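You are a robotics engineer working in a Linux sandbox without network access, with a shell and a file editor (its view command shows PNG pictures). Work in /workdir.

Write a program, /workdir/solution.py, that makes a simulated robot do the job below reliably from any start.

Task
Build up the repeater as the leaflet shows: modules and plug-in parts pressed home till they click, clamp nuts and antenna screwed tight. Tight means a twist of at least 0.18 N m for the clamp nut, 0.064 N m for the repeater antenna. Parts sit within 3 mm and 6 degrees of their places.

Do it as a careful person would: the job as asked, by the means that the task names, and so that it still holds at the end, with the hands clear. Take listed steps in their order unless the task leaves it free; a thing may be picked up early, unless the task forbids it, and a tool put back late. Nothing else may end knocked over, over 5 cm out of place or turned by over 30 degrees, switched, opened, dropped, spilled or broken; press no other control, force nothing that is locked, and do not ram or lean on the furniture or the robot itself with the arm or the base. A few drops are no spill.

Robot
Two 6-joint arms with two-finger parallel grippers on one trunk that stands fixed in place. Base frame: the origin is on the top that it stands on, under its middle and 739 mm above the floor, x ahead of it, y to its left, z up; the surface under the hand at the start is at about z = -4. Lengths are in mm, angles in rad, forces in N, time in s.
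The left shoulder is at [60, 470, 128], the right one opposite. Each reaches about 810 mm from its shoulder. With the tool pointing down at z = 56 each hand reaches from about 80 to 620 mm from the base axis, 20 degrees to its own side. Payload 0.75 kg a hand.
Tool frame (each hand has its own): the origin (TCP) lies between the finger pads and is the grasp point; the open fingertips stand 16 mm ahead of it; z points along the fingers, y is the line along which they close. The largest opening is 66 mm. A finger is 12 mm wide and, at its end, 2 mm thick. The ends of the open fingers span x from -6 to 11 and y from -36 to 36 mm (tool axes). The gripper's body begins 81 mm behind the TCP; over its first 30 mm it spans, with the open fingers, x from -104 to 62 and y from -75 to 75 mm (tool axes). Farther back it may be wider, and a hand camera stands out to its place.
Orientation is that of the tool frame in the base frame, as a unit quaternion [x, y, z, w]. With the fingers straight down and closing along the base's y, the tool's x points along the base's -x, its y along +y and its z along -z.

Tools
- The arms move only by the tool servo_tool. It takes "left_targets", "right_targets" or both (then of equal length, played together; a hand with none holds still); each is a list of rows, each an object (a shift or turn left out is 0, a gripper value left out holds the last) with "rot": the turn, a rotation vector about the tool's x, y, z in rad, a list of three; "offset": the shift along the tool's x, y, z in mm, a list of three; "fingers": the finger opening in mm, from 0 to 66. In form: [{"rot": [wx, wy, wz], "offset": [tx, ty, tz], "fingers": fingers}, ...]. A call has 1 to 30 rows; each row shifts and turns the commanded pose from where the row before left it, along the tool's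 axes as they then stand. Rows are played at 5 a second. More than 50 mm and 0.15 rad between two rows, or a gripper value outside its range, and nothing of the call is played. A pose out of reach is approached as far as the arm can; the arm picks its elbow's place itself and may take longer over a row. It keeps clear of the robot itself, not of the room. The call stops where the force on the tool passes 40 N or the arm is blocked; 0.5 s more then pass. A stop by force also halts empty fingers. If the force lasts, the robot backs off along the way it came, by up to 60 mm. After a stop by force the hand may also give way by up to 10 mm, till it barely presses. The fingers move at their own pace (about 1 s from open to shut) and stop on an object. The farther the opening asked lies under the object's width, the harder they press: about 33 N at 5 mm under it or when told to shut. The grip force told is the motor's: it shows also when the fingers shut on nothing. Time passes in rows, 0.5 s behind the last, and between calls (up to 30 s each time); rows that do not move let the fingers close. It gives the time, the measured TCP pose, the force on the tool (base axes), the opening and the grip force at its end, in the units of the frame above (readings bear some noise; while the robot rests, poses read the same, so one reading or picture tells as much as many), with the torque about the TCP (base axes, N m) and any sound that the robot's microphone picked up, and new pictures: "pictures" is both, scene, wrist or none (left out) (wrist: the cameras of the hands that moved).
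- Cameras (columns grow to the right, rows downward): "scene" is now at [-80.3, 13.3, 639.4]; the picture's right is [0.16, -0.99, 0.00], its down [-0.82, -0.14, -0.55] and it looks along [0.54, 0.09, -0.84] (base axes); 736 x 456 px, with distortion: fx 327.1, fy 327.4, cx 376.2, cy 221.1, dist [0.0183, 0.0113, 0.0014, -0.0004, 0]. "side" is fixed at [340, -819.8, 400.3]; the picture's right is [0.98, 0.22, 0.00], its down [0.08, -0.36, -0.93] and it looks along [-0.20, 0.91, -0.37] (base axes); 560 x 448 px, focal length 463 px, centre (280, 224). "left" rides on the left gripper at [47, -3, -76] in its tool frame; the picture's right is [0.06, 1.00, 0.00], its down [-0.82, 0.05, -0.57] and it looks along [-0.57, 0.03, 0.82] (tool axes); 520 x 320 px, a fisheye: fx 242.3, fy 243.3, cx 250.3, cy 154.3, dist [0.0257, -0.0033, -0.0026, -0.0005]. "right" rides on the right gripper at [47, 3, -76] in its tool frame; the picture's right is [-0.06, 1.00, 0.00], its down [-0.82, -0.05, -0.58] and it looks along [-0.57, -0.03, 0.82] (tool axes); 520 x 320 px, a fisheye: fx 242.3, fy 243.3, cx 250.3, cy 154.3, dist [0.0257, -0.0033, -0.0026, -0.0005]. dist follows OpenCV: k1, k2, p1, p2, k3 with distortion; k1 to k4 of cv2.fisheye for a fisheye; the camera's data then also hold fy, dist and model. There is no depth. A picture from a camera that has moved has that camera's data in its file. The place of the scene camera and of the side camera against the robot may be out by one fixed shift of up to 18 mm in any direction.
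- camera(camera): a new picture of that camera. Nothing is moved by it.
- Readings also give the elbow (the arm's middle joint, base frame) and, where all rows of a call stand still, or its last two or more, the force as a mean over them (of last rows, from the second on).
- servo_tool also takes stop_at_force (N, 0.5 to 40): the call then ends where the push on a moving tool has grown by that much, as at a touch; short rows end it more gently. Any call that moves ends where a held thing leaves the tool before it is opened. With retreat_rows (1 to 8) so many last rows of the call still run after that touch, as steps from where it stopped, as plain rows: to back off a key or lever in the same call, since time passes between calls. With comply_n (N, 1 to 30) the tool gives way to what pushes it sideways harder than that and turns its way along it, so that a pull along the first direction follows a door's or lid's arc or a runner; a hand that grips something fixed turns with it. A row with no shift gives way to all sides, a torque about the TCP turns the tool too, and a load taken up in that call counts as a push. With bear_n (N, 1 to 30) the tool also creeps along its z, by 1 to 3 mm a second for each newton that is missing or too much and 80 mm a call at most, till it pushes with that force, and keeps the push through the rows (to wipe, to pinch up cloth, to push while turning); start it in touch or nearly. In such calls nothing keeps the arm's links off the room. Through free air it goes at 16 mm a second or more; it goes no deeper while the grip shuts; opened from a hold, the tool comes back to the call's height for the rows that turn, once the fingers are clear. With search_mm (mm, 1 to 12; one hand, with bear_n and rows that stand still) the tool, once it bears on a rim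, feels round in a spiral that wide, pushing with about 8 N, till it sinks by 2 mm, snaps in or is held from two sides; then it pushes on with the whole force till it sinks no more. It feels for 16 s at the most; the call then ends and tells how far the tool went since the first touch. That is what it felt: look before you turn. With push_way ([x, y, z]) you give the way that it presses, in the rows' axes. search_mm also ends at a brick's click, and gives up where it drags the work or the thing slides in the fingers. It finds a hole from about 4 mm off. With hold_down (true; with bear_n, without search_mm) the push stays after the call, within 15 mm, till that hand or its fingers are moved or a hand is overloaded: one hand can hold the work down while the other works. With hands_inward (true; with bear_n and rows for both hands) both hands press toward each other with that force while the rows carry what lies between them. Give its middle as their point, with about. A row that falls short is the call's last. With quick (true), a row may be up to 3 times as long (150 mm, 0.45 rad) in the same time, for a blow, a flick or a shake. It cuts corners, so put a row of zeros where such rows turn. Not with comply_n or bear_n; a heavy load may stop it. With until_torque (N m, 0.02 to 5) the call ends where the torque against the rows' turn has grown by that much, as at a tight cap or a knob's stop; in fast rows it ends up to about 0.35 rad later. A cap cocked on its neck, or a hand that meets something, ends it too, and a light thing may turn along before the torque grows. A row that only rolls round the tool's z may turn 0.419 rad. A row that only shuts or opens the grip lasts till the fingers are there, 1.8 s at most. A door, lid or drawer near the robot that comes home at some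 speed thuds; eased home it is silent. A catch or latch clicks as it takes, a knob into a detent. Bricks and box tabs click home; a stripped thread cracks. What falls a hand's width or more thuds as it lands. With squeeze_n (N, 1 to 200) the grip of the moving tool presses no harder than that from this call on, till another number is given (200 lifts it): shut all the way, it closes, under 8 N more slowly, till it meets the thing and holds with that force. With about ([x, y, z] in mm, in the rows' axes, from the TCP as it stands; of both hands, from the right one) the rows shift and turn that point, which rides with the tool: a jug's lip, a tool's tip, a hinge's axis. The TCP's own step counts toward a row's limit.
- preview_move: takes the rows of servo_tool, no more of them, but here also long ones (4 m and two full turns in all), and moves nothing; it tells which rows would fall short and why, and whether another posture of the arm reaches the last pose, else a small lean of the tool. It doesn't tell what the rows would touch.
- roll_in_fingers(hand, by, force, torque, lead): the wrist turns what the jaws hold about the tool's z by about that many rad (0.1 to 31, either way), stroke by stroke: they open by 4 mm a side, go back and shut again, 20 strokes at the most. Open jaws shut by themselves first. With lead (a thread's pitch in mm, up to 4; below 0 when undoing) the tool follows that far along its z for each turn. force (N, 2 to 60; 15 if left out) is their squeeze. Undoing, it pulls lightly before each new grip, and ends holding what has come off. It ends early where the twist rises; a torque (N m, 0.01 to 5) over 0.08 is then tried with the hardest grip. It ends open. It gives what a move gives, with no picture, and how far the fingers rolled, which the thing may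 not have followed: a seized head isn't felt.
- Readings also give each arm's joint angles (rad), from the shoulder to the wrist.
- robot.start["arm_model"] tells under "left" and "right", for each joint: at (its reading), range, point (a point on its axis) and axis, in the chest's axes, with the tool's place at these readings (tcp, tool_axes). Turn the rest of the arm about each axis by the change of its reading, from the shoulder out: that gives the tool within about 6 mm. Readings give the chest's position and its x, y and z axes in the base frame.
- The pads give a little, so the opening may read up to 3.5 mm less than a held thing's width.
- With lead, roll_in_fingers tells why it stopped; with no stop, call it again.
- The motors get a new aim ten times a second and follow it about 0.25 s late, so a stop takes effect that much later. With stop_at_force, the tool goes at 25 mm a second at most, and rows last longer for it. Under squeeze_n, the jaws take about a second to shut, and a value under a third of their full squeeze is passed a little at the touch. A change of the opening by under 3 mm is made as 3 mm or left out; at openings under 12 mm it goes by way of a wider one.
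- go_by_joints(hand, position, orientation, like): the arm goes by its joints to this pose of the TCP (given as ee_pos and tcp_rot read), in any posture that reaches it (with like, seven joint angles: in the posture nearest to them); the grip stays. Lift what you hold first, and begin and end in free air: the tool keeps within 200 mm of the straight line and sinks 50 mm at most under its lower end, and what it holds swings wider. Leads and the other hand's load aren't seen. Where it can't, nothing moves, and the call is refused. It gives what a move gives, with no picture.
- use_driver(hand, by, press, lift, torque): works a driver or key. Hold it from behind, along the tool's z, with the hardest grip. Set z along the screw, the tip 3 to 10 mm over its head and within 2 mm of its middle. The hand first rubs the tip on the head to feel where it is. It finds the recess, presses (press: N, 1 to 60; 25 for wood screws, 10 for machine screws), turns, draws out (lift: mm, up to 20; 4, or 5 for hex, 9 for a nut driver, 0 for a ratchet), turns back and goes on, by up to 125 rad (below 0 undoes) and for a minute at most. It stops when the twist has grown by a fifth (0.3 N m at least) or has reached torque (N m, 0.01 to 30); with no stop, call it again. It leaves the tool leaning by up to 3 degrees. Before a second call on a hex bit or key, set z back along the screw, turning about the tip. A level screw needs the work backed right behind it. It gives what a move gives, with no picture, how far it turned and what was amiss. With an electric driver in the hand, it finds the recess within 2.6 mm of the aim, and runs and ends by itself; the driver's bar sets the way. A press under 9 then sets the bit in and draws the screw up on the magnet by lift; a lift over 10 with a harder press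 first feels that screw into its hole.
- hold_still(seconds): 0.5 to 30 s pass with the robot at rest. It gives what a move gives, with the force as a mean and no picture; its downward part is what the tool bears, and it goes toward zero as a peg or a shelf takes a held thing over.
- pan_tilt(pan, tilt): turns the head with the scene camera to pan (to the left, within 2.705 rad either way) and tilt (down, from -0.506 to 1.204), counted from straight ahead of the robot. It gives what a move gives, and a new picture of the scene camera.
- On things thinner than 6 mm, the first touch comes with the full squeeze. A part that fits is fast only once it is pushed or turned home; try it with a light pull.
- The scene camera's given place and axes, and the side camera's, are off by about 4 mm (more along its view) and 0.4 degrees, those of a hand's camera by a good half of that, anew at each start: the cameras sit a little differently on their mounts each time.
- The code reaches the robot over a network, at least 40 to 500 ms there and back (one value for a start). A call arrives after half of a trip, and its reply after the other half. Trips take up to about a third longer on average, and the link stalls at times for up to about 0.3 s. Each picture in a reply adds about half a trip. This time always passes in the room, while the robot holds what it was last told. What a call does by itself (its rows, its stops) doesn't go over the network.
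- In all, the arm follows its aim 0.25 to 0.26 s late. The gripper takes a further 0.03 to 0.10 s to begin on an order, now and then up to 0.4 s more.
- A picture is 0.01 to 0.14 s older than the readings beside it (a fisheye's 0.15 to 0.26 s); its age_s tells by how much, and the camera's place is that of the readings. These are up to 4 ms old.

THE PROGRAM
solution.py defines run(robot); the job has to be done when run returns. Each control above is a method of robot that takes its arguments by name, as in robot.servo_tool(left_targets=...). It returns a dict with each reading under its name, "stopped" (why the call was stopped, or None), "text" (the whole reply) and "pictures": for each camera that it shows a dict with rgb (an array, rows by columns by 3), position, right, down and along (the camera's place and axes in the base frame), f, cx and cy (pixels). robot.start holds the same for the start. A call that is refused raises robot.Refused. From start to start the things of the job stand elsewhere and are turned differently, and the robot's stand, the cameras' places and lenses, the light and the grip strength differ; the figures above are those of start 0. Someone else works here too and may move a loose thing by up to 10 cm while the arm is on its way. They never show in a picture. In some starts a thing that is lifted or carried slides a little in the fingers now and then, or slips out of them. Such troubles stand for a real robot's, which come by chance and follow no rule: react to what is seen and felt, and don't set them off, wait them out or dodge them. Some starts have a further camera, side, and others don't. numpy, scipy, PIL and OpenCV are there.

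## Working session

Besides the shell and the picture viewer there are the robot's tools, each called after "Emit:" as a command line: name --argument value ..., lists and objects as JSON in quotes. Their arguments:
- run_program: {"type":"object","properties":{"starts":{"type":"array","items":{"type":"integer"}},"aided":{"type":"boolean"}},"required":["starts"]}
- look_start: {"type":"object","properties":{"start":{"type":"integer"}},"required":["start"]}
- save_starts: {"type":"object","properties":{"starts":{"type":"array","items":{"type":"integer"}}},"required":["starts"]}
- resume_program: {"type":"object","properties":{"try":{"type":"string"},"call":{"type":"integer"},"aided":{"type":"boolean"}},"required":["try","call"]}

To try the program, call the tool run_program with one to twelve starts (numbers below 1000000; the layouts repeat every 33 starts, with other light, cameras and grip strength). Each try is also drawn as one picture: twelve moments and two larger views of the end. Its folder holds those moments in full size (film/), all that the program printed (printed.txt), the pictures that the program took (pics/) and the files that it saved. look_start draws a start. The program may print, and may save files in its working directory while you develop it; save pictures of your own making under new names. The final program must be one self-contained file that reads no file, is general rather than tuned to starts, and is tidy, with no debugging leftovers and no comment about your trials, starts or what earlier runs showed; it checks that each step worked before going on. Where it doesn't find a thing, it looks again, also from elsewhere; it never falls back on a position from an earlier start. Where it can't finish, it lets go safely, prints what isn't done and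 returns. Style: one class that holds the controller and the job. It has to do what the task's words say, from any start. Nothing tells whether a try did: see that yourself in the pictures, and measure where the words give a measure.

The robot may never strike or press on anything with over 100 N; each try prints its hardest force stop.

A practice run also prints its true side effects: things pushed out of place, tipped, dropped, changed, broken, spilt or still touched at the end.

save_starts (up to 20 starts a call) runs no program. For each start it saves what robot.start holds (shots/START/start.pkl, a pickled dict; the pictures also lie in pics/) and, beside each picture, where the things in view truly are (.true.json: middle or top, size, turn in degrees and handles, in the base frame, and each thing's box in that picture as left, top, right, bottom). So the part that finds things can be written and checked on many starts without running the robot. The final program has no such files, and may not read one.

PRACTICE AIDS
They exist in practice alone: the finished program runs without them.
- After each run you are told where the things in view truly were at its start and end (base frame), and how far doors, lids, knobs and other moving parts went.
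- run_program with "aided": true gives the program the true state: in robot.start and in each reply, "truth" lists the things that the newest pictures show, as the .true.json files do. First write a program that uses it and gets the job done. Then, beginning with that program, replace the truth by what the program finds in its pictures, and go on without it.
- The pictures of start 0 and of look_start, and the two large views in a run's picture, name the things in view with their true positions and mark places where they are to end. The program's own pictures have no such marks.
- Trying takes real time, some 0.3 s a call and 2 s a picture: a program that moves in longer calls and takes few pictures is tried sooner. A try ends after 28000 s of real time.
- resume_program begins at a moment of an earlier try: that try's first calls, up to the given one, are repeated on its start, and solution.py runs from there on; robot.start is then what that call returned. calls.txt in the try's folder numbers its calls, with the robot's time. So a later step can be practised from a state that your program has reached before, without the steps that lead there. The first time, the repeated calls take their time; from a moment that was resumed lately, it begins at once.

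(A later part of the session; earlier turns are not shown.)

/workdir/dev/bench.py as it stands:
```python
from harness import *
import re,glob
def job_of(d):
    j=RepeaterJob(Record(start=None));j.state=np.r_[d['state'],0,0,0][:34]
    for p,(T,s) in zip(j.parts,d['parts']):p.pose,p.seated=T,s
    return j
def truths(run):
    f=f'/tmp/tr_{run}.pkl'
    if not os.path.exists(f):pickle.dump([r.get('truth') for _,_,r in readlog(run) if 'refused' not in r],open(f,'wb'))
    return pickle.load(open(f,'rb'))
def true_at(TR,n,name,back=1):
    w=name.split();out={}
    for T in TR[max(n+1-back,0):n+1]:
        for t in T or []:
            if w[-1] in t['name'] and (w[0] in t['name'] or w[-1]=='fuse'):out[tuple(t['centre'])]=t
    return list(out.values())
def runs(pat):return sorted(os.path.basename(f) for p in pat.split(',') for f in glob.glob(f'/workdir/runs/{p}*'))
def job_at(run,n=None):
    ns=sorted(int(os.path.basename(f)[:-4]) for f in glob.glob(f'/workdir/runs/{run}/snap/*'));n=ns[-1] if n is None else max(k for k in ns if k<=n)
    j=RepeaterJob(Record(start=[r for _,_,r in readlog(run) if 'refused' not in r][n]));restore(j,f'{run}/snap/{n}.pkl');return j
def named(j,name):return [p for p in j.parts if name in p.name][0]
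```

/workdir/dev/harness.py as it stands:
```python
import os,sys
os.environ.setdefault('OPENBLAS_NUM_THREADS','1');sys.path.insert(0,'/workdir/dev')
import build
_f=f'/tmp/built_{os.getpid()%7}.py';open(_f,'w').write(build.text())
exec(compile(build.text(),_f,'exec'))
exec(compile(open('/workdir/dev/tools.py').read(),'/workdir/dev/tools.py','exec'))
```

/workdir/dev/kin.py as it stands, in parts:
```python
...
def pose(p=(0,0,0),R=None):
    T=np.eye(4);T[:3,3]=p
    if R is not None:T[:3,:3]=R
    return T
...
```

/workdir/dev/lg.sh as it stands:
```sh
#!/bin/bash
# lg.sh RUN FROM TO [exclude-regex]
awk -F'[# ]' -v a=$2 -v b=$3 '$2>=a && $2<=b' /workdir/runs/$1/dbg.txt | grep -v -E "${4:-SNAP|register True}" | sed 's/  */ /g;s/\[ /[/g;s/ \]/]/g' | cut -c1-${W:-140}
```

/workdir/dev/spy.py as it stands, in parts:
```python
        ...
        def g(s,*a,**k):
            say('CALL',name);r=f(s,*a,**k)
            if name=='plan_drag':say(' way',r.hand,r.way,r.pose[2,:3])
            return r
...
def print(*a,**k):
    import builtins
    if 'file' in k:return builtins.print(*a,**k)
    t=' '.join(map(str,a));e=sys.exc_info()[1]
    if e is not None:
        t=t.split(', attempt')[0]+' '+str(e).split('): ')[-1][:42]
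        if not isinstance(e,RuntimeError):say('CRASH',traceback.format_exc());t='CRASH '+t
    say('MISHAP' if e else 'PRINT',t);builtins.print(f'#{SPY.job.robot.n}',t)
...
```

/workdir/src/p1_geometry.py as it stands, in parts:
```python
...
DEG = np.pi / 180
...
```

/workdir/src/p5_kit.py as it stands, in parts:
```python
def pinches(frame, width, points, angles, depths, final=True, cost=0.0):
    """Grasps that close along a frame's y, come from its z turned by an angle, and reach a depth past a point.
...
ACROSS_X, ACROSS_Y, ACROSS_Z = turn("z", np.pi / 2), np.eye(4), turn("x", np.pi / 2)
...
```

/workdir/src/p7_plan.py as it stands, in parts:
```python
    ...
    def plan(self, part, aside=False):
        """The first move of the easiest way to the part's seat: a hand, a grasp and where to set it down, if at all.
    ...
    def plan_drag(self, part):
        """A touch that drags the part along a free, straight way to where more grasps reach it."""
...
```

View /workdir/v/a.png

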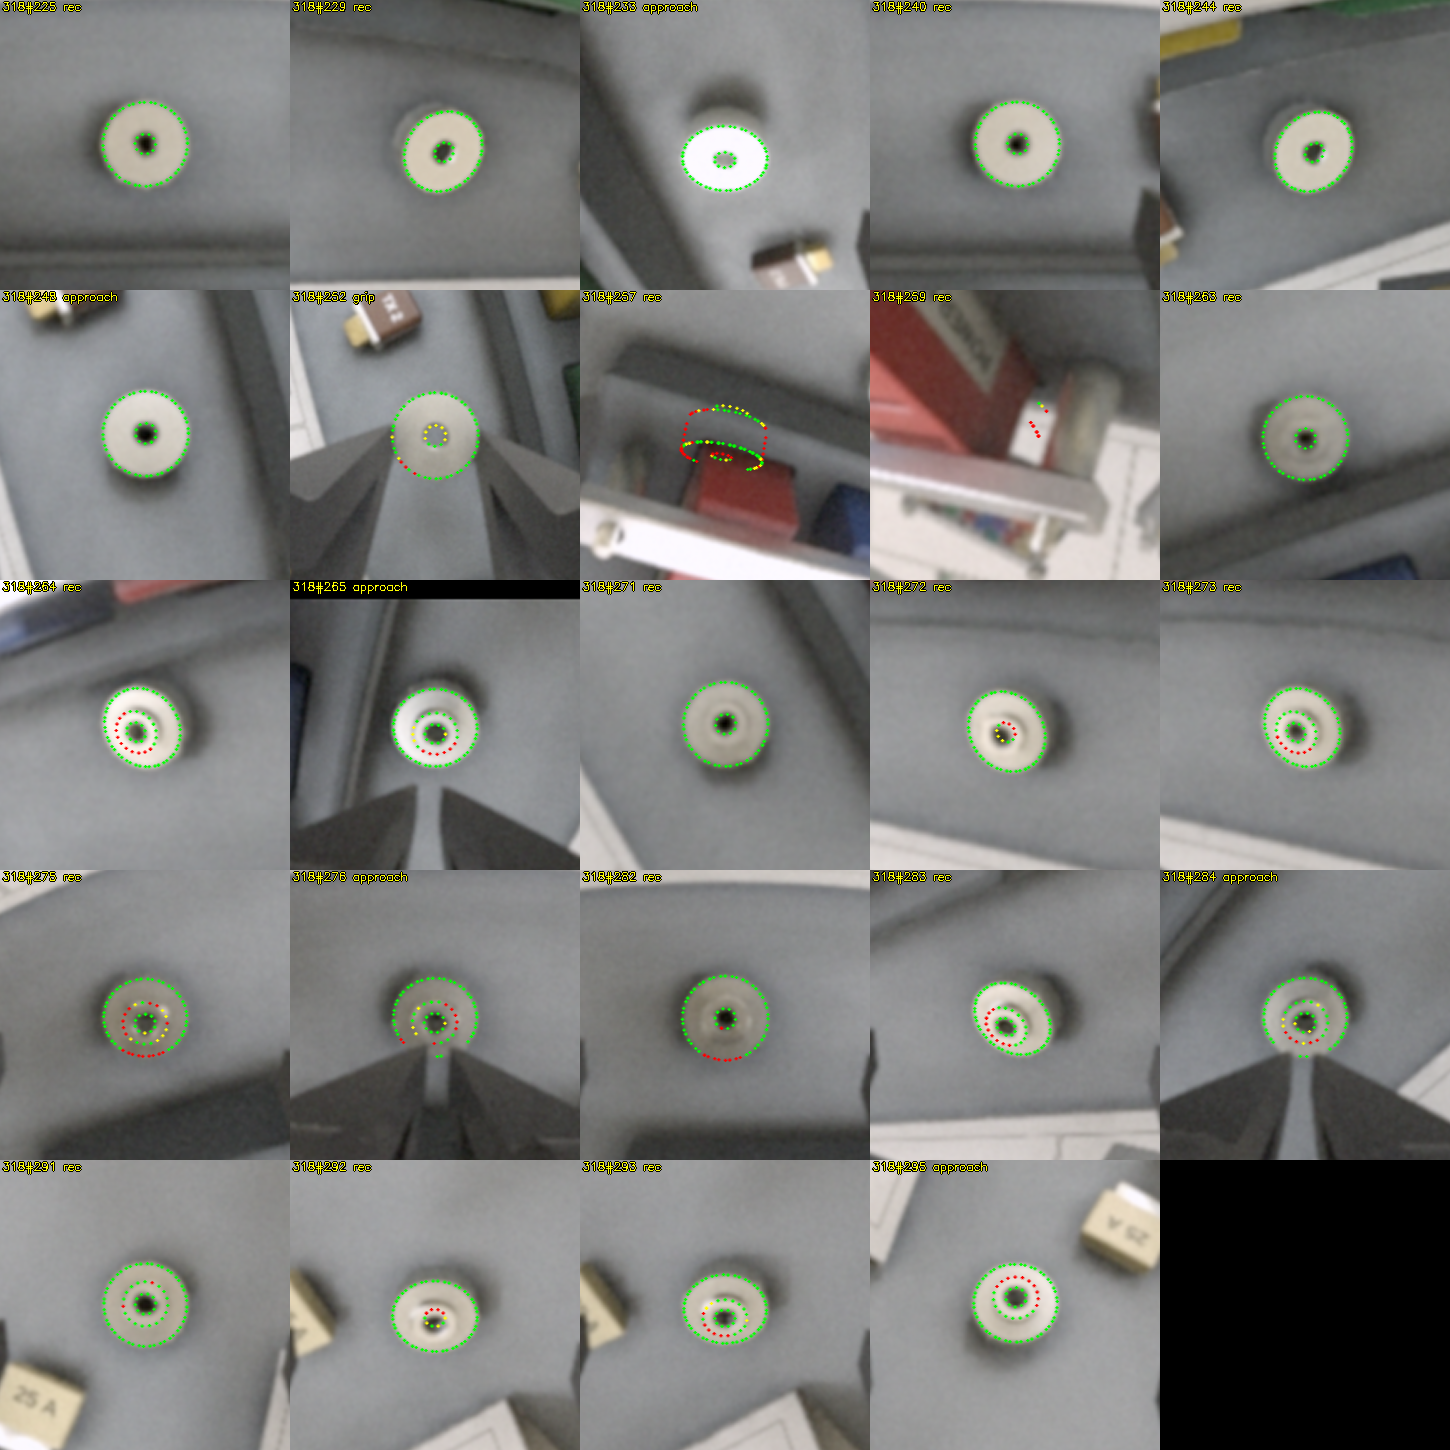

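```bash
cd /workdir && cat > dev/gs.py <<'EOF'
# gs.py RUNPAT : outcome by kind, width and grasp cost
import sys,re,glob,collections
S=collections.defaultdict(list)
for pat in sys.argv[1].split(','):
  for f in sorted(glob.glob(f'/workdir/runs/{pat}*/dbg.txt')):
    cur=None
    for l in open(f):
        m=re.match(r'#(\d+) \d+ PLAN (.*) (left|right) w(\d+) c(\S+) g(\S+) (-?\d+)>(-?\d+)',l)
        if m:cur=[f.split('start')[1][:3]+'#'+m[1],None];S[(m[2].split()[-1],int(m[4]),m[6])].append(cur)
        elif cur and 'MISHAP' in l:cur[1]=re.sub(r'.*(left the|close on|slid too|hangs|blocked|where it|not go in|not stand|force|reach|come to rest).*\n',r'\1',l);cur=None
        elif 'DONE' in l:cur=None
for k in sorted(S):print(*k,len(S[k]),' '.join(f'{a}:{b[:8].replace(" ","_")}' for a,b in S[k] if b))
EOF
python dev/gs.py 028,029,030,031,032,033
```

```text
antenna 12 0.0 54 231#713:not_stan 251#755:not_go_i 251#841:not_stan 288#899:#940_278 296#735:not_go_i 296#825:not_go_i 271#713:not_stan 272#810:not_stan 282#672:not_stan 300#707:not_stan 325#855:not_go_i
antenna 12 0.6 3 251#897:close_on 288#1143:not_go_i 296#912:not_go_i
antenna 12 1.2 3 251#906:close_on
antenna 12 1.8 1 251#914:close_on
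antenna 12 2.4 1 251#922:close_on
antenna 12 3.0 1 251#932:close_on
antenna 12 3.6 1 251#940:close_on
bar 16 0.0 26 244#184:not_go_i 311#171:left_the
bar 16 0.3 31 
bar 16 0.9 1 
crystal 20 0.3 49 247#120:#148_600
crystal 20 0.6 175 313#563:hangs 325#615:force
crystal 20 0.7 1 
crystal 20 0.9 80 288#620:where_it
crystal 20 1.0 2 
crystal 20 1.2 2 
crystal 20 1.3 17 
crystal 20 1.5 1 
crystal 32 1.8 24 249#794:left_the 311#658:left_the
fuse 26 0.6 161 288#488:slid_too 268#517:where_it 271#528:force 286#468:left_the 306#491:force 310#518:force 298#700:where_it 321#534:slid_too
fuse 26 0.9 2 
fuse 26 1.0 1 
fuse 26 1.2 4 
fuse 26 1.3 20 
fuse 26 1.5 1 
fuse 26 1.9 2 
fuse 28 1.8 11 
key 9 0.3 18 235#795:#825_219 250#654:not_go_i
key 9 0.9 1 250#741:not_go_i
key 9 1.5 4 
key 18 0.0 32 233#741:#775_197
key 18 0.6 1 
key 42 1.8 1 
knob 20 0.0 44 288#753:not_stan 291#657:not_stan
knob 20 0.3 16 233#701:not_stan 288#728:force 325#769:force
link 12 0.3 2 248#495:close_on
link 20 1.8 9 
link 44 0.3 37 
link 44 0.6 203 314#384:left_the 318#476:hangs
link 44 0.9 6 
link 44 1.2 2 
module 32 0.0 215 249#36:not_go_i 249#191:not_go_i 253#152:not_go_i 267#155:#163_510 269#107:#114_421
module 32 0.3 13 304#121:not_stan
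module 32 0.6 1 
module 32 0.7 3 
module 32 0.9 1 253#242:not_go_i
module 32 1.5 1 
module 60 0.0 193 233#144:left_the 247#24:left_the 251#139:left_the 269#85:left_the 311#66:where_it 304#22:where_it
module 60 0.3 19 
module 60 0.6 6 265#153:reach 298#153:blocked
module 60 0.7 5 
module 60 0.9 2 298#165:reach
module 60 1.0 3 
module 60 1.2 2 265#170:reach
module 60 1.9 1 298#182:#220_782
nut 25 0.0 125 235#315:blocked 245#276:where_it 245#282:force 247#373:force 255#364:left_the 255#404:left_the 255#418:left_the 293#186:left_the 294#276:blocked 269#313:left_the 286#200:blocked 311#292:where_it
nut 25 0.3 2 
nut 25 0.6 20 255#427:left_the 255#436:left_the 255#454:left_the 307#218:left_the 318#229:close_on
nut 25 1.2 2 255#445:left_the 318#244:left_the
```

```bash
cd /workdir && for f in runs/0{28,29,30,31,32,33}_*/dbg.txt; do awk -v f=${f:14:3} '/BEGIN/{k=0} /inspect/{last=$0} /PLAN .* (nut|knob) /{if(k==0 && $0!~/ g0.0 /){sub(/.*(True|False)/,"",last);print f,$0,substr(last,1,22)};k++}' $f; done | sed 's/  */ /g;s/PLAN//;s/clamp //' | cut -c1-120; cat dev/why.py | head -40
```

```text
233 #214 623  left nut right w25 c3.0 g0.6 38>38 seat [442. -89. 8.] [ 0.
233 #701 1795  squelch knob right w20 c0.4 g0.3 8>7 seat [254. 187. 7.] [-0.
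244 #265 678  left nut right w25 c4.3 g0.6 45>45 seat [377. 181. 7.] [-0.
244 #694 1652  squelch knob left w20 c5.2 g0.3 -15>-15 seat [ 35. 114. 7.] [0. 
245 #703 1757  squelch knob right w20 c0.5 g0.3 -22>-22 seat [266. 13. 25.] [-0.
246 #189 548  left nut right w25 c1.8 g0.6 45>45 seat [ 362. -127. 8.] [
256 #693 1650  squelch knob right w20 c0.4 g0.3 -22>-22 seat [369. 147. 7.] [-0.
252 #356 1023  right nut right w25 c1.7 g0.6 -23>-22 seat [ 19. 108. 8.] [0. 
253 #395 962  left nut right w25 c1.8 g0.6 45>45 seat [414. 137. 7.] [ 0.
281 #657 1662  squelch knob right w20 c0.4 g0.3 -15>-15 seat [ 232. -181. 7.] [
284 #659 1770  squelch knob left w20 c0.4 g0.3 -15>-15 seat [ 182. -130. 7.] [
288 #728 1859  squelch knob right w20 c3.5 g0.3 45>45 seat [329. 178. 7.] [ 0.
294 #639 1651  squelch knob right w20 c0.5 g0.3 -23>-22 seat [250. 138. 8.] [0. 
296 #197 550  left nut right w25 c2.4 g0.3 45>45 seat [ 460. -127. 8.] [
265 #727 1948  squelch knob right w20 c2.9 g0.3 38>38 seat [324. 180. 7.] [-0.
271 #297 863  right nut right w25 c6.9 g0.6 38>-52 [ -60. -260. 12.] [ 81. -185. 6.] [
272 #289 830  right nut right w25 c6.5 g0.6 38>-52 [ 260. -160. 12.] [332. 169. 7.] [-0.
282 #614 1595  squelch knob right w20 c0.5 g0.3 -22>-22 seat [365. 49. 25.] [-0.
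292 #670 1688  squelch knob right w20 c1.2 g0.3 -38>52 seat [475. -24. 10.] [-0.
299 #677 1700  squelch knob right w20 c0.4 g0.3 -15>-15 seat [253. 187. 7.] [-0.
307 #218 610  left nut left w25 c3.2 g0.6 15>15 seat [164. -73. 8.] [ 0.
308 #200 622  left nut right w25 c2.0 g0.6 45>45 seat [341. 142. 7.] [-0.
298 #873 2503  squelch knob right w20 c2.8 g0.3 38>38 seat [324. 181. 8.] [-0.
302 #179 512  left nut right w25 c1.9 g0.6 45>45 seat [ 431. -156. 7.] [
312 #199 623  left nut right w25 c1.6 g0.3 45>45 seat [ 362. -127. 8.] [
314 #673 1780  squelch knob right w20 c0.4 g0.3 -15>-15 seat [ 233. -181. 7.] [
318 #229 672  left nut left w25 c2.3 g0.6 -23>-22 seat [ 19. 108. 8.] [ 0.
325 #769 2306  squelch knob right w20 c1.3 g0.3 -39>52 seat [475. -32. 10.] [ 0.
# why.py RUN[:n] name ... : why no grasp
from bench import *
for a in sys.argv[1:]:
    run,name,*n=a.split(':');j=job_at(runs('*'+run)[-1] if '_' not in run else run,int(n[0]) if n else None);p=named(j,name)
    if not n:
        for o in j.parts:
            if o is p:break
            o.pose,o.seated=j.chassis()@o.seat,True
    names=['table','tray','room','kit','chassis','leaflet','stand']+[o.name for o in j.parts if o.pose is not None and o is not p];bodies=j.bodies(p)
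    T=(p.pose@p.twins[:,None]@p.grasps.poses).reshape(-1,4,4);W=np.tile(p.grasps.widths,len(p.twins));ok=T[:,2,2]<-.3;T,W=T[ok],W[ok];rows=[]
    print(a,(inverse(j.bench())@p.pose)[:3].round(1).tolist())
    for h in HANDS:
        q=joints_for(h,np.array([T,T@shift(z=-STANDOFF),shift(z=p.lift)@T]));sl=joint_room(q).min(0)
        for k in np.flatnonzero(sl>-.1):
            fb=balls_at(T[k],finger_balls(W[k]+12))
            if fb[:,2].min()<j.bench()[2,3]:continue
            hr=[clearance(balls_at(T[k],HAND_BALLS),[b]) for b in bodies];fr=[clearance(fb,[b]) for b in bodies[1:]];f6=clearance(balls_at(T[k],finger_balls(W[k]+6)),bodies[1:])
            rows.append((min(min(hr)-3,min(fr),100*sl[k]),f'  {h} w{W[k]:.0f} lean {np.degrees(np.arccos(-T[k,2,2])):.0f} slack {sl[k]:.2f} hand {min(hr):.1f} {names[np.argmin(hr)]} fingers {min(fr):.1f}/{f6:.1f} {names[1+np.argmin(fr)]}'))
    for _,s in sorted(rows)[::-1][:3]:print(s)
```

```bash
cd /workdir && cat > dev/e1.py <<'EOF'
from ed import *
S('''    grasps = [pinches(ACROSS_X, 25, [(0, 0, 9)], np.arange(-180, 180, 7.5), [3.5, 2, 0])]
''','''    angles = np.arange(-180, 180, 7.5)
    grasps = [pinches(ACROSS_X, 25, [(0, 0, 9)], angles, [3.5, 2]),
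              pinches(ACROSS_X, 25, [(0, 0, 9)], angles[abs(np.sin(angles * DEG)) > 0.55], [0], cost=0.6)]
''')
EOF
cd dev && python e1.py; cat > t86.py <<'EOF'
from bench import *
import time
for a in sys.argv[1:]:
    run,name,n=a.split(':');j=job_at(runs('*'+run)[-1],int(n));p=named(j,name);m=j.plan(p)
    tl=lambda T:np.degrees(np.arccos(-T[2,2]))*np.sign(T[2,0]+1e-6)
    if m:print(a,m.hand,round(m.cost,1),p.grasps.costs[m.index],round(tl(p.pose@m.grasp)),m.stop is None)
    else:print(a,'drag',j.plan_drag(p).way.round())
EOF
python t86.py '307:left clamp:218' '318:left clamp:229' '318:left clamp:244' '252:right clamp:356' '298:transmitter:153'; W=140 ./lg.sh 033_start321 295 350 "SNAP|register True|found [^r]" | cut -c1-110;  W=120 ./lg.sh 033_start314 447 480 "SNAP|register True|found [^b]"
```

```text
307:left clamp:218 left 3.7 0.0 -15 True
318:left clamp:229 left 2.4 0.3 -23 True
318:left clamp:244 left 4.5 0.3 22 True
252:right clamp:356 right 1.8 0.3 -23 True
298:transmitter:153 drag [29.  7.  0.]
#295 864 check_seat 0.84/44 [1.1 -0.4 0.9 -0. -4.4 -137.4]
#295 864 DONE left clamp nut
#295 864 BEGIN right clamp nut
#296 870 inspect right clamp nut left 0.00 False [-346. -80. 12.] [0. 1. 0.] [0.0]
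#298 882 SEARCH right clamp nut [-146. -35. 14.] .00 .00 .00 .34 .49 .52 .00 .00 .55* .00 .35 .32 .23 .00 .56 
#299 890 inspect right clamp nut left 0.28 False [-129. -36. 52.] [-0. 1. -0.] [0.28]
#299 890 SEARCH right clamp nut [-239. -219. 7.] .52 .00 .26 .00 .39 .00 .00 .29 .49* .52 .00 .00 .52 .00 .00 
#300 898 inspect right clamp nut left 0.37 False [-233. -220. 14.] [0. -0.7 0.7] [0.37]
#301 900 inspect right clamp nut left 0.33 False [-245. -232. 12.] [0. 1. -0.] [0.32, 0.33]
#301 900 CALL survey
#317 971 SEARCH right clamp nut [205. 344. 13.] .40 .68* .44 .32 .45 .54 .65 .52 .40 .48 .40 .48 .44 .37 .36 .
#321 999 inspect right clamp nut right 0.52 True [209. 332. 15.] [-0. -1. -0.2] [0.52]
#322 1001 inspect right clamp nut right 0.46 False [209. 331. 15.] [-0. -1. -0.2] [0.41, 0.49]
#323 1003 inspect right clamp nut right 0.49 False [210. 332. 15.] [-0. -1. -0.2] [0.41, 0.51, 0.5]
#323 1003 SEARCH right clamp nut [-104. -20. 56.] .44 .32 .45 .54 .65* .52 .40 .48 .40 .48 .44 .37 .49 .58 .36
#326 1027 inspect right clamp nut left 0.26 True [-93. -23. 52.] [-0. 1. 0.] [0.45]
#326 1027 found right clamp nut [328. 175. 14.] .45 .30 .45 .54 .39 .37 .41 .48 .68* .45 .38 .16 .46 .38 .28 .
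#326 1027 SEARCH right clamp nut [328. 175. 14.] .44 .68*
#329 1058 inspect right clamp nut right 0.36 False [326. 178. 16.] [0. -0.7 -0.7] [0.36]
#329 1058 SEARCH right clamp nut [-124. 52. 103.] .45 .30 .45 .54 .39 .37 .41 .48 .38 .16 .46 .38 .58 .49 .28 
#333 1083 inspect right clamp nut left 0.91 False [-116. 48. 95.] [0.2 0. 1.] [0.91]
#333 1083 SEARCH right clamp nut [431. -65. 14.] .44 .30 .45 .55* .39 .38 .41 .48 .38 .17 .45 .38 .58 .49 .32 
#336 1109 inspect right clamp nut right 0.40 False [423. -64. 13.] [0. -0.7 0.7] [0.44]
#337 1115 inspect right clamp nut right 0.61 True [431. -64. 12.] [0. -0.7 0.7] [0.32, 0.86]
#337 1115 PLAN right clamp nut right w25 c0.2 g0.0 14>-30 seat
#338 1123 approach 0.59/57 [308.3 -109.6 -75.2 34.2 34.9 85.1]
#341 1129 fingers 0 -> 24.9 off [-0.1 0.1 -0.1] moved [-0.8 -0.3 -0.8] 25.8
#342 1131 grip 0.73/88 [-0.2 0. 0.3 -2.1 -1.8 -0.]
#344 1140 grip 0.91/46 [-0.6 0.4 -0.1 -1.3 -0.9 -0.]
#345 1142 grip 0.87/46 [-0.7 0.5 -0.2 -0.9 -0.8 0.]
#348 1147 grip 0.87/46 [-0.9 0.8 -0. 0.2 0.3 0.]
#348 1147 miss [-0.3 -0.3 6.1 0.8 1. -0.] [0.3 3.3 11.7] IN aim [0. 0.] lag [0.1 -0.3 1.8]
#447 1115 check_seat 0.90/66 [-0.1 0.5 0.5 2.7 -0.1 -0.6]
#447 1115 DONE white link
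#447 1115 BEGIN black link
#450 1129 inspect black link right 0.61 True [453. -162. 5.] [0. -1. 0.] [0.61]
#451 1131 inspect black link right 0.64 True [453. -162. 5.] [0. -1. -0.] [0.64, 0.63]
#453 1140 SEARCH black link [445. -260. 22.] .27 .00 .27 .02 .25 .29 .16 .00 .35 .01 .22 .24 .53* .23 .00 .25 .13 .00 .1
#454 1150 inspect black link right 0.22 True [448. -274. 6.] [-0. -1. -0.] [0.22]
#454 1150 SEARCH black link None .27 .00 .27 .02 .25 .29 .35 .01 .22 .24 .13 .00 .11 .10 .18 .18 .18 .19 .07 .04 .17 .00
#454 1150 CALL survey
#468 1218 SEARCH black link [-225. 200. 22.] .28 .37 .25 .46* .15 .20 .28 .16 .41 .18 .29 .32 .29 .33 .27 .29 .24 .38 .1
#469 1231 inspect black link left 0.40 False [-229. 204. 7.] [0. -0.9 0.5] [0.4]
#471 1240 inspect black link left 0.16 True [-223. 192. 4.] [-0. -1. -0.] [0.13, 0.18]
#471 1240 SEARCH black link None .28 .37 .15 .20 .28 .16 .41 .18 .29 .32 .29 .33 .27 .29 .24 .38 .13 .11 .08 .07 .03 .14
#471 1240 found black link None .21 .26 .29 .38 .28 .16 .29 .32 .29 .33 .30 .35 .27 .29 .24 .38 .11 .05 .03 .14 .27 .29 
#471 1240 SEARCH black link None .29 .38 .20 .15 .28 .16 .29 .32 .29 .33 .30 .35 .27 .29 .24 .38 .16 .23 .08 .07 .03 .14
#471 1240 PLAN black link right w44 c7.5 g0.6 23>23 [-60. -240. 6.]
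#473 1276 approach 0.70/76 [406.2 -116.2 -67.6 -79.2 -52.6 51.1]
#476 1281 fingers 0 -> 42.9 off [0. 0.5 0.8] moved [-0. -0.6 -0.6] 33.5
#477 1284 grip 0.78/86 [-0. -0.9 0.1 -0.4 0. 0.2]
#479 1292 grip 0.79/86 [0.1 -0.9 0.1 -0.6 -0. 0.1]
```

```bash
cd /workdir/dev;  python cr.py 6 250 70+ '033_start321:right clamp:321:342'; cp ../v/a.png ../v/b.png; python cr.py 6 250 70 '033_start321:right clamp:336:342'; python - <<'EOF'
import cv2,numpy as np
a,b=cv2.imread('/workdir/v/b.png'),cv2.imread('/workdir/v/a.png');w=max(a.shape[1],b.shape[1])
cv2.imwrite('/workdir/v/a.png',np.vstack([np.pad(x,((0,0),(0,w-x.shape[1]),(0,0))) for x in(a,b)]))
EOF
for r in $(ls ../runs | awk -F'start' '$2%33==24'); do python sum.py 'right clamp' $r 2>/dev/null | sed 's/ (.*//' | cut -c1-200; done
```

```text
10
4
255#312 right clamp nut: i0 SEARCH i20 SEARCH i25 survey SEARCH i21 SEARCH i35 SEARCH i28 SEARCH i13 SEARCH i62 i40 !right clamp nut it is not seen survey SEARCH i32 SEARCH i35 SEARCH i31 SEARCH i84 i
288#289 right clamp nut: i48 i71 Prw25 14>-30 SLID1/2 SLID0/2
321#295 right clamp nut: i0 SEARCH i28 SEARCH i37 i33 survey SEARCH i52 i46 i49 SEARCH i26 SEARCH i36 SEARCH i91 SEARCH i40 i61 Prw25 14>-30
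```

View /workdir/v/a.png

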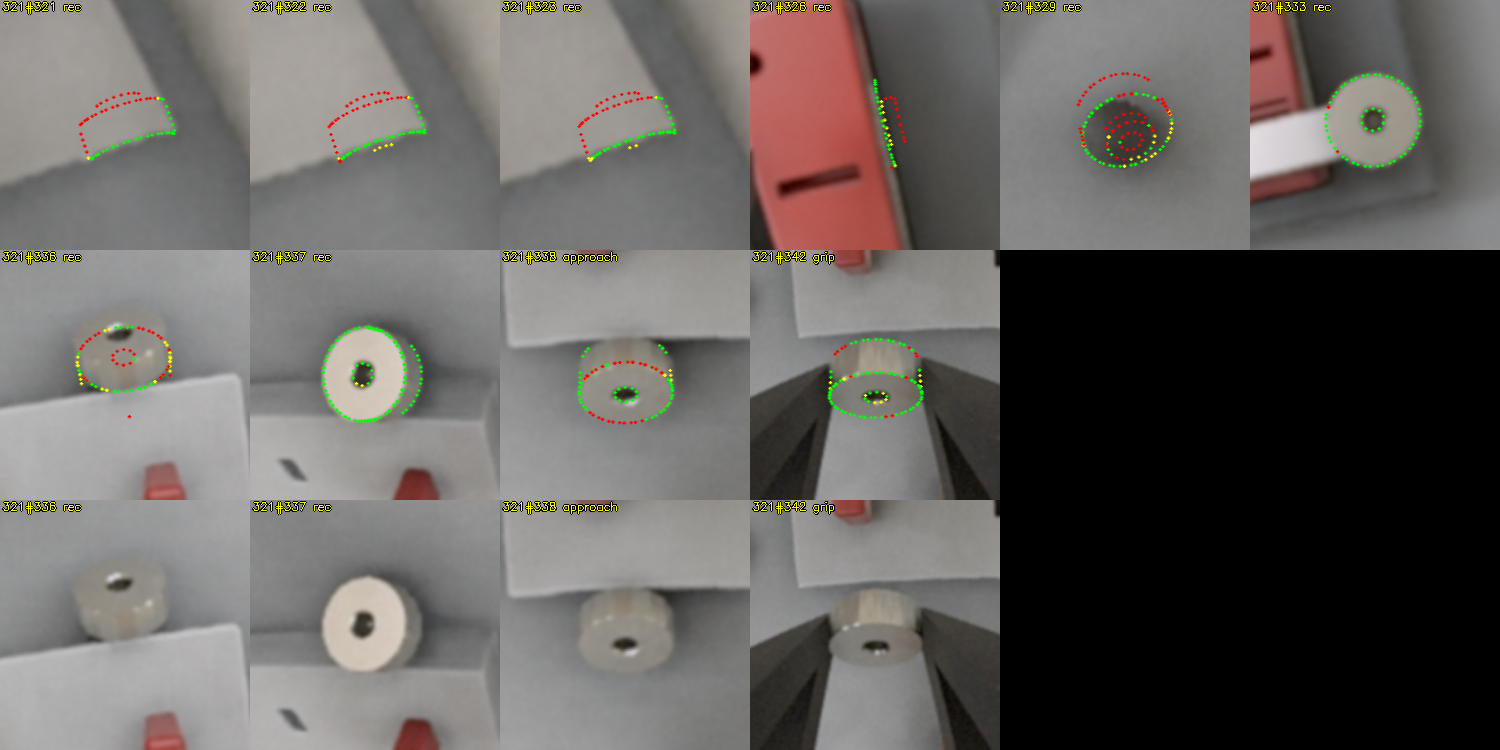

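```bash
cd /workdir && grep -n "^def \|^[A-Z_, ]* = " src/p3_vision.py | cut -c1-110; sed -n '/^PAINTS/,/^def strokes/p' src/p3_vision.py | head -70; sed -n '/^def outline/,/^def fit/p' src/p3_vision.py
```

```text
4:PAINTS = {
10:PAINT_NAMES = list(PAINTS)
13:def make_view(picture):
25:def balanced(view):
36:def project(view, points):
55:def pixels_of(view, points):
59:def rays_of(view, pixels):
67:def lookup(image, pixels):
74:def sample(image, pixels):
78:def chroma(rgb):
84:def likeness(rgb, paint):
97:def strokes(start, end, front, back, paint, radius=0.0, spacing=2.5):
107:def model(*pieces, mirrors=()):
122:def weighted(piece, weight):
128:def mark(corners, paint):
136:def oblong(middle, width, height, paint, across=EX, up=EY):
141:def disc(middle, diameter, paint, up=EY):
147:def solid(low, high):
151:def block(width, depth, foot, top, paint, rounding=0.0, x=0.0, y=0.0):
163:def rod(diameters, levels, paint, x=0.0, y=0.0):
177:def band(diameter, levels):
184:def hidden(eye, points, boxes, margin, inside):
195:def unhidden(eye, points, hiders):
210:def outline(sight):
238:def find_edges(view, line, reach):
264:def edge_field(view, paint):
273:def agreement(view, line, shifts, skip):
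285:def rough_guesses(sights, lines, flows, count):
309:def sight_of(view, shape, pose, camera=None, hiders=()):
314:def fit(sights_at, spread, tries=3):
362:def plan_of(view, frame, xs, ys):
370:def cover(view, hulls, margin):
PAINTS = {
    "red": (128, 42, 36), "blue": (45, 67, 124), "green": (42, 87, 47), "yellow": (176, 142, 33),
    "orange": (174, 80, 36), "purple": (79, 49, 112), "teal": (42, 113, 112), "pink": (185, 93, 120),
    "brown": (76, 50, 37), "beige": (182, 164, 123), "gold": (176, 150, 102),
    "light": None, "dark": None, "any": None, "warm": None,
}
PAINT_NAMES = list(PAINTS)


def make_view(picture):
    """A picture with its lens and the camera's pose as the robot reads it."""
    left, _, right = np.linalg.svd(np.stack([picture[k] for k in ("right", "down", "along")], 1))
    rgb, fisheye = np.asarray(picture["rgb"], np.float32), picture.get("model") == "fisheye"
    v, u = np.indices(rgb.shape[:2])
    return balanced(Record(
        rgb=rgb, pose=pose_of(picture["position"], left @ right),
        focal=np.array([picture["f"], picture.get("fy", picture["f"])]), centre=np.array([picture["cx"], picture["cy"]]),
        dist=np.array(picture.get("dist", np.zeros(5)), float), fisheye=fisheye, slopes={}, leniency=0.3,
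        clear=np.hypot(u - picture["cx"], v - picture["cy"]) * fisheye < 1.09 * picture["f"]))


def balanced(view):
    """Takes the colour cast out of a view, by the grey things on the bench."""
    pixels = np.argwhere(view.clear[::6, ::6])[:, ::-1] * 6
    colours = view.rgb[pixels[:, 1], pixels[:, 0]]
    colours = colours[(rays_of(view, pixels)[:, 2] < -0.5) & (abs(chroma(colours)) < 0.11)
                      & (colours.min(1) > 65) & (colours.max(1) < 250)]
    cast = np.median(colours / colours.mean(1, keepdims=True), 0) if len(colours) > 40 else 1
    view.rgb = cv2.GaussianBlur(view.rgb / cast, (0, 0), 0.7)
    return view


def project(view, points):
    """Pixels of points that are given in the camera's frame."""
    x, y, z = np.moveaxis(points, -1, 0)
    k = view.dist
    if view.fisheye:
        r = np.hypot(x, y) + 1e-9
        angle = np.minimum(np.arctan2(r, z), 1.6)
        a2 = angle * angle
        gain = angle * (1 + a2 * (k[0] + a2 * (k[1] + a2 * (k[2] + a2 * k[3])))) / r
        u, v = x * gain, y * gain
    else:
        x, y = x / np.maximum(z, 1), y / np.maximum(z, 1)
        r2 = np.minimum(x * x + y * y, 3.5)
        gain = 1 + r2 * (k[0] + r2 * (k[1] + r2 * k[4]))
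        u = x * gain + 2 * k[2] * x * y + k[3] * (r2 + 2 * x * x)
        v = y * gain + k[2] * (r2 + 2 * y * y) + 2 * k[3] * x * y
    return np.stack([u, v], -1) * view.focal + view.centre


def pixels_of(view, points):
    return project(view, place(inverse(view.pose), points))


def rays_of(view, pixels):
    """Directions in the base frame along which pixels look."""
    matrix = np.array([[view.focal[0], 0, view.centre[0]], [0, view.focal[1], view.centre[1]], [0, 0, 1]])
    undistort = cv2.fisheye.undistortPoints if view.fisheye else cv2.undistortPoints
    flat = undistort(np.asarray(pixels, float).reshape(-1, 1, 2), matrix, view.dist).reshape(-1, 2)
    return unit(np.c_[flat, np.ones(len(flat))] @ view.pose[:3, :3].T)


def lookup(image, pixels):
    """Values of the nearest pixels; zero outside the image."""
    u, v = np.rint(pixels[..., 0]).astype(int), np.rint(pixels[..., 1]).astype(int)
    inside = (u >= 2) & (v >= 2) & (u < image.shape[1] - 2) & (v < image.shape[0] - 2)
    return image[v * inside, u * inside] * inside


def outline(sight):
    """The edge samples of a model that a view shows, and how they move with the model."""
    view, edges = sight.view, sight.model.edges
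    if tipped(sight.pose):
        edges = np.vstack([edges, *sight.model.mirrors])
    pose = inverse(sight.camera) @ sight.pose
    eye = inverse(pose)[:3, 3]
    gaze = unit(edges[:, :3] - eye)
    front, back = dot(gaze, edges[:, 6:9]), dot(gaze, edges[:, 9:12])
    flat = dot(edges[:, 6:9], edges[:, 9:12]) < -0.9
    shown = (front <= np.where(flat, -0.2, 0)) & (back >= 0)
    edges, gaze = edges[shown], gaze[shown]
    outward = unit(np.cross(gaze, edges[:, 3:6]))
    own = edges[:, :3] + outward * edges[:, 12:13]
    points = place(pose, own)
    pixels = project(view, points)
    keep = lookup(view.clear, pixels) & ~hidden(eye, own, sight.model.screens, 0.15, False)
    whole = edges[keep, 13].sum()
    keep[keep] = unhidden(sight.camera[:3, 3], place(sight.pose, own[keep]), sight.hiders)
    edges, points, pixels = edges[keep], points[keep], pixels[keep]
    flow = np.stack([project(view, points + 0.01 * axis) - pixels for axis in np.eye(3)], -1) / 0.01
    tangent = np.einsum("nij,nj->ni", flow, edges[:, 3:6] @ pose[:3, :3].T)
    flow = np.concatenate([flow, np.cross((points - pose[:3, 3])[:, None], flow)], -1)
    return Record(pixels=pixels, normals=unit(np.c_[-tangent[:, 1], tangent[:, 0]]), flow=flow,
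                  weights=np.minimum(norm(tangent) * edges[:, 13] / 4, 1) * edges[:, 15],
                  paints=edges[:, 14].astype(int), unhidden=edges[:, 13].sum() / (whole + 1e-9))


def find_edges(view, line, reach):
    """How far along its normal each sample's edge lies in the picture, and how clear it is."""
    span = int(np.ceil(reach.max())) + 4
    steps = np.arange(-span, span + 0.1, 0.5)
    colours = sample(view.rgb, line.pixels[:, None] + line.normals[:, None] * steps[:, None])
    fall = np.zeros(colours.shape[:2])
    for index in np.unique(line.paints):
        level = likeness(colours[line.paints == index], PAINT_NAMES[index])
        drop = level[:, :-6] - level[:, 6:]
        fall[line.paints == index, 3:-3] = abs(drop) if PAINT_NAMES[index] == "any" else drop
    change = norm(np.log((colours[:, :-6] + 12) / (colours[:, 6:] + 12)))
    fall[:, 3:-3] = np.maximum(fall[:, 3:-3], view.leniency * np.tanh(2.5 * change))
    peak = (fall >= np.roll(fall, 1, 1)) & (fall >= np.roll(fall, -1, 1)) & (abs(steps) <= reach[:, None])
    merit = np.where(peak, np.tanh(1.5 * fall) * np.exp(-0.7 * (steps / reach[:, None]) ** 2), 0)
    rows = np.arange(len(merit))
    best = np.clip(merit.argmax(1), 6, len(steps) - 7)
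    near = colours[rows[:, None], best[:, None] + np.arange(-6, 7)]
    level = dot(near, (near[:, 3] - near[:, 9])[:, None])
    slope = level[:, :-2] - level[:, 2:]
    top = slope[:, 2:-2].argmax(1) + 2
    before, at, after = (slope[rows, top + k] for k in (-1, 0, 1))
    fine = np.clip(0.5 * (before - after) / np.minimum(before - 2 * at + after, -1e-6), -1, 1)
    clarity = np.clip((fall[rows, best] - 0.12) / 0.35, 0, 1) * (merit[rows, best] > 0)
    return steps[best] + 0.5 * (top - 5 + fine), clarity


def edge_field(view, paint):
    """For each pixel the direction in which the paint ends nearby, as a complex number."""
    if paint not in view.slopes:
        level = cv2.GaussianBlur(likeness(view.rgb, paint).astype(np.float32), (0, 0), 1.3)
        slope = -(cv2.Sobel(level, -1, 1, 0) + 1j * cv2.Sobel(level, -1, 0, 1))
        view.slopes[paint] = (slope / np.hypot(abs(slope), 0.7) * view.clear).astype(np.complex64)
    return view.slopes[paint]


def agreement(view, line, shifts, skip):
    """How much of an outline lies on edges after each shift of its samples, of which some are skipped."""
    pixels, normals, weights, paints = (a[::skip] for a in (line.pixels, line.normals, line.weights, line.paints))
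    score, pixels = np.zeros(len(shifts)), pixels + shifts
    for index in np.unique(paints):
        some = paints == index
        slope = lookup(edge_field(view, PAINT_NAMES[index]), pixels[:, some]) * (normals[some] @ [1, -1j])
        along = abs(slope.real) if PAINT_NAMES[index] == "any" else slope.real
        score += np.maximum(along - abs(slope.imag), 0) @ weights[some] * skip
    return score


def rough_guesses(sights, lines, flows, count):
    """The likeliest parameters, from a grid along the directions that move the picture most."""
    flow = np.concatenate(flows)
    _, sizes, ways = np.linalg.svd(flow.reshape(-1, flow.shape[-1]) / np.sqrt(len(flow)), full_matrices=False)
    wide = min(int((sizes > 1.6).sum()), 4)
    if not wide:
        return [np.zeros(flow.shape[-1])]
    pitch = max(2.2, (np.prod(5 * sizes[:wide]) / 24000) ** (1 / wide))
    axes = [np.arange(-int(2.6 * size / pitch), int(2.6 * size / pitch) + 1) * pitch for size in sizes[:wide]]
    grid = np.stack(np.meshgrid(*axes), -1).reshape(-1, wide)
    grid = grid[np.linalg.norm(grid / sizes[:wide], axis=1) <= 2.9]
    trials = (grid / sizes[:wide]) @ ways[:wide]
    score, skip = np.zeros(len(trials)), 1 + len(flow) // 170
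    for sight, line, flow in zip(sights, lines, flows):
        score += agreement(sight.view, line, np.tensordot(trials, flow[::skip], (1, 2)), skip)
    score = score / (sum(line.weights.sum() for line in lines) + 1e-9) - 0.006 * dot(trials, trials)
    guesses, floor = [], 0.7 * score.max()
    while len(guesses) < count and (not guesses or score.max() > floor):
        best = score.argmax()
        guesses.append(trials[best])
        score[np.linalg.norm(grid - grid[best], axis=1) < 2.5 * pitch] = -np.inf
    return guesses


def sight_of(view, shape, pose, camera=None, hiders=()):
    """A model at a pose as a view should show it; hiders are (model, pose) pairs."""
    return Record(view=view, model=shape, pose=pose, camera=view.pose if camera is None else camera, hiders=hiders)


def fit(sights_at, spread, tries=3):
```

```bash
cd /workdir && python dev/build.py && python dev/lint.py | grep -v "unused local"; wc -l solution.py src/*; cat dev/build.py; cat dev/x1.py; ls runs | tail -15
```

```text
2176 lines
unused top run
longest line 132
  2175 solution.py
    15 src/p0_head.py
    88 src/p1_geometry.py
   126 src/p2_arm.py
   376 src/p3_vision.py
    60 src/p4_things.py
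   176 src/p5_kit.py
   257 src/p5b_find.py
   351 src/p6_class.py
   162 src/p6b_search.py
   123 src/p7_plan.py
   334 src/p8_handle.py
   107 src/p9_job.py
  4350 total
# build.py [tail.py]: writes solution.py = src/* (+ a dev tail)
import glob,sys
def text(): return ''.join(open(f).read() for f in sorted(glob.glob('/workdir/src/p*.py')))
if __name__=='__main__':
    t=text()
    for f in sys.argv[1:]: t+='\n\n'+open(f).read()
    compile(t,'solution.py','exec');open('/workdir/solution.py','w').write(t);print(len(t.split('\n')),'lines')
RESUME=None
032_start309
032_start310
032_start311
033_start298
033_start300
033_start302
033_start304
033_start312
033_start313
033_start314
033_start318
033_start320
033_start321
033_start322
033_start325
```

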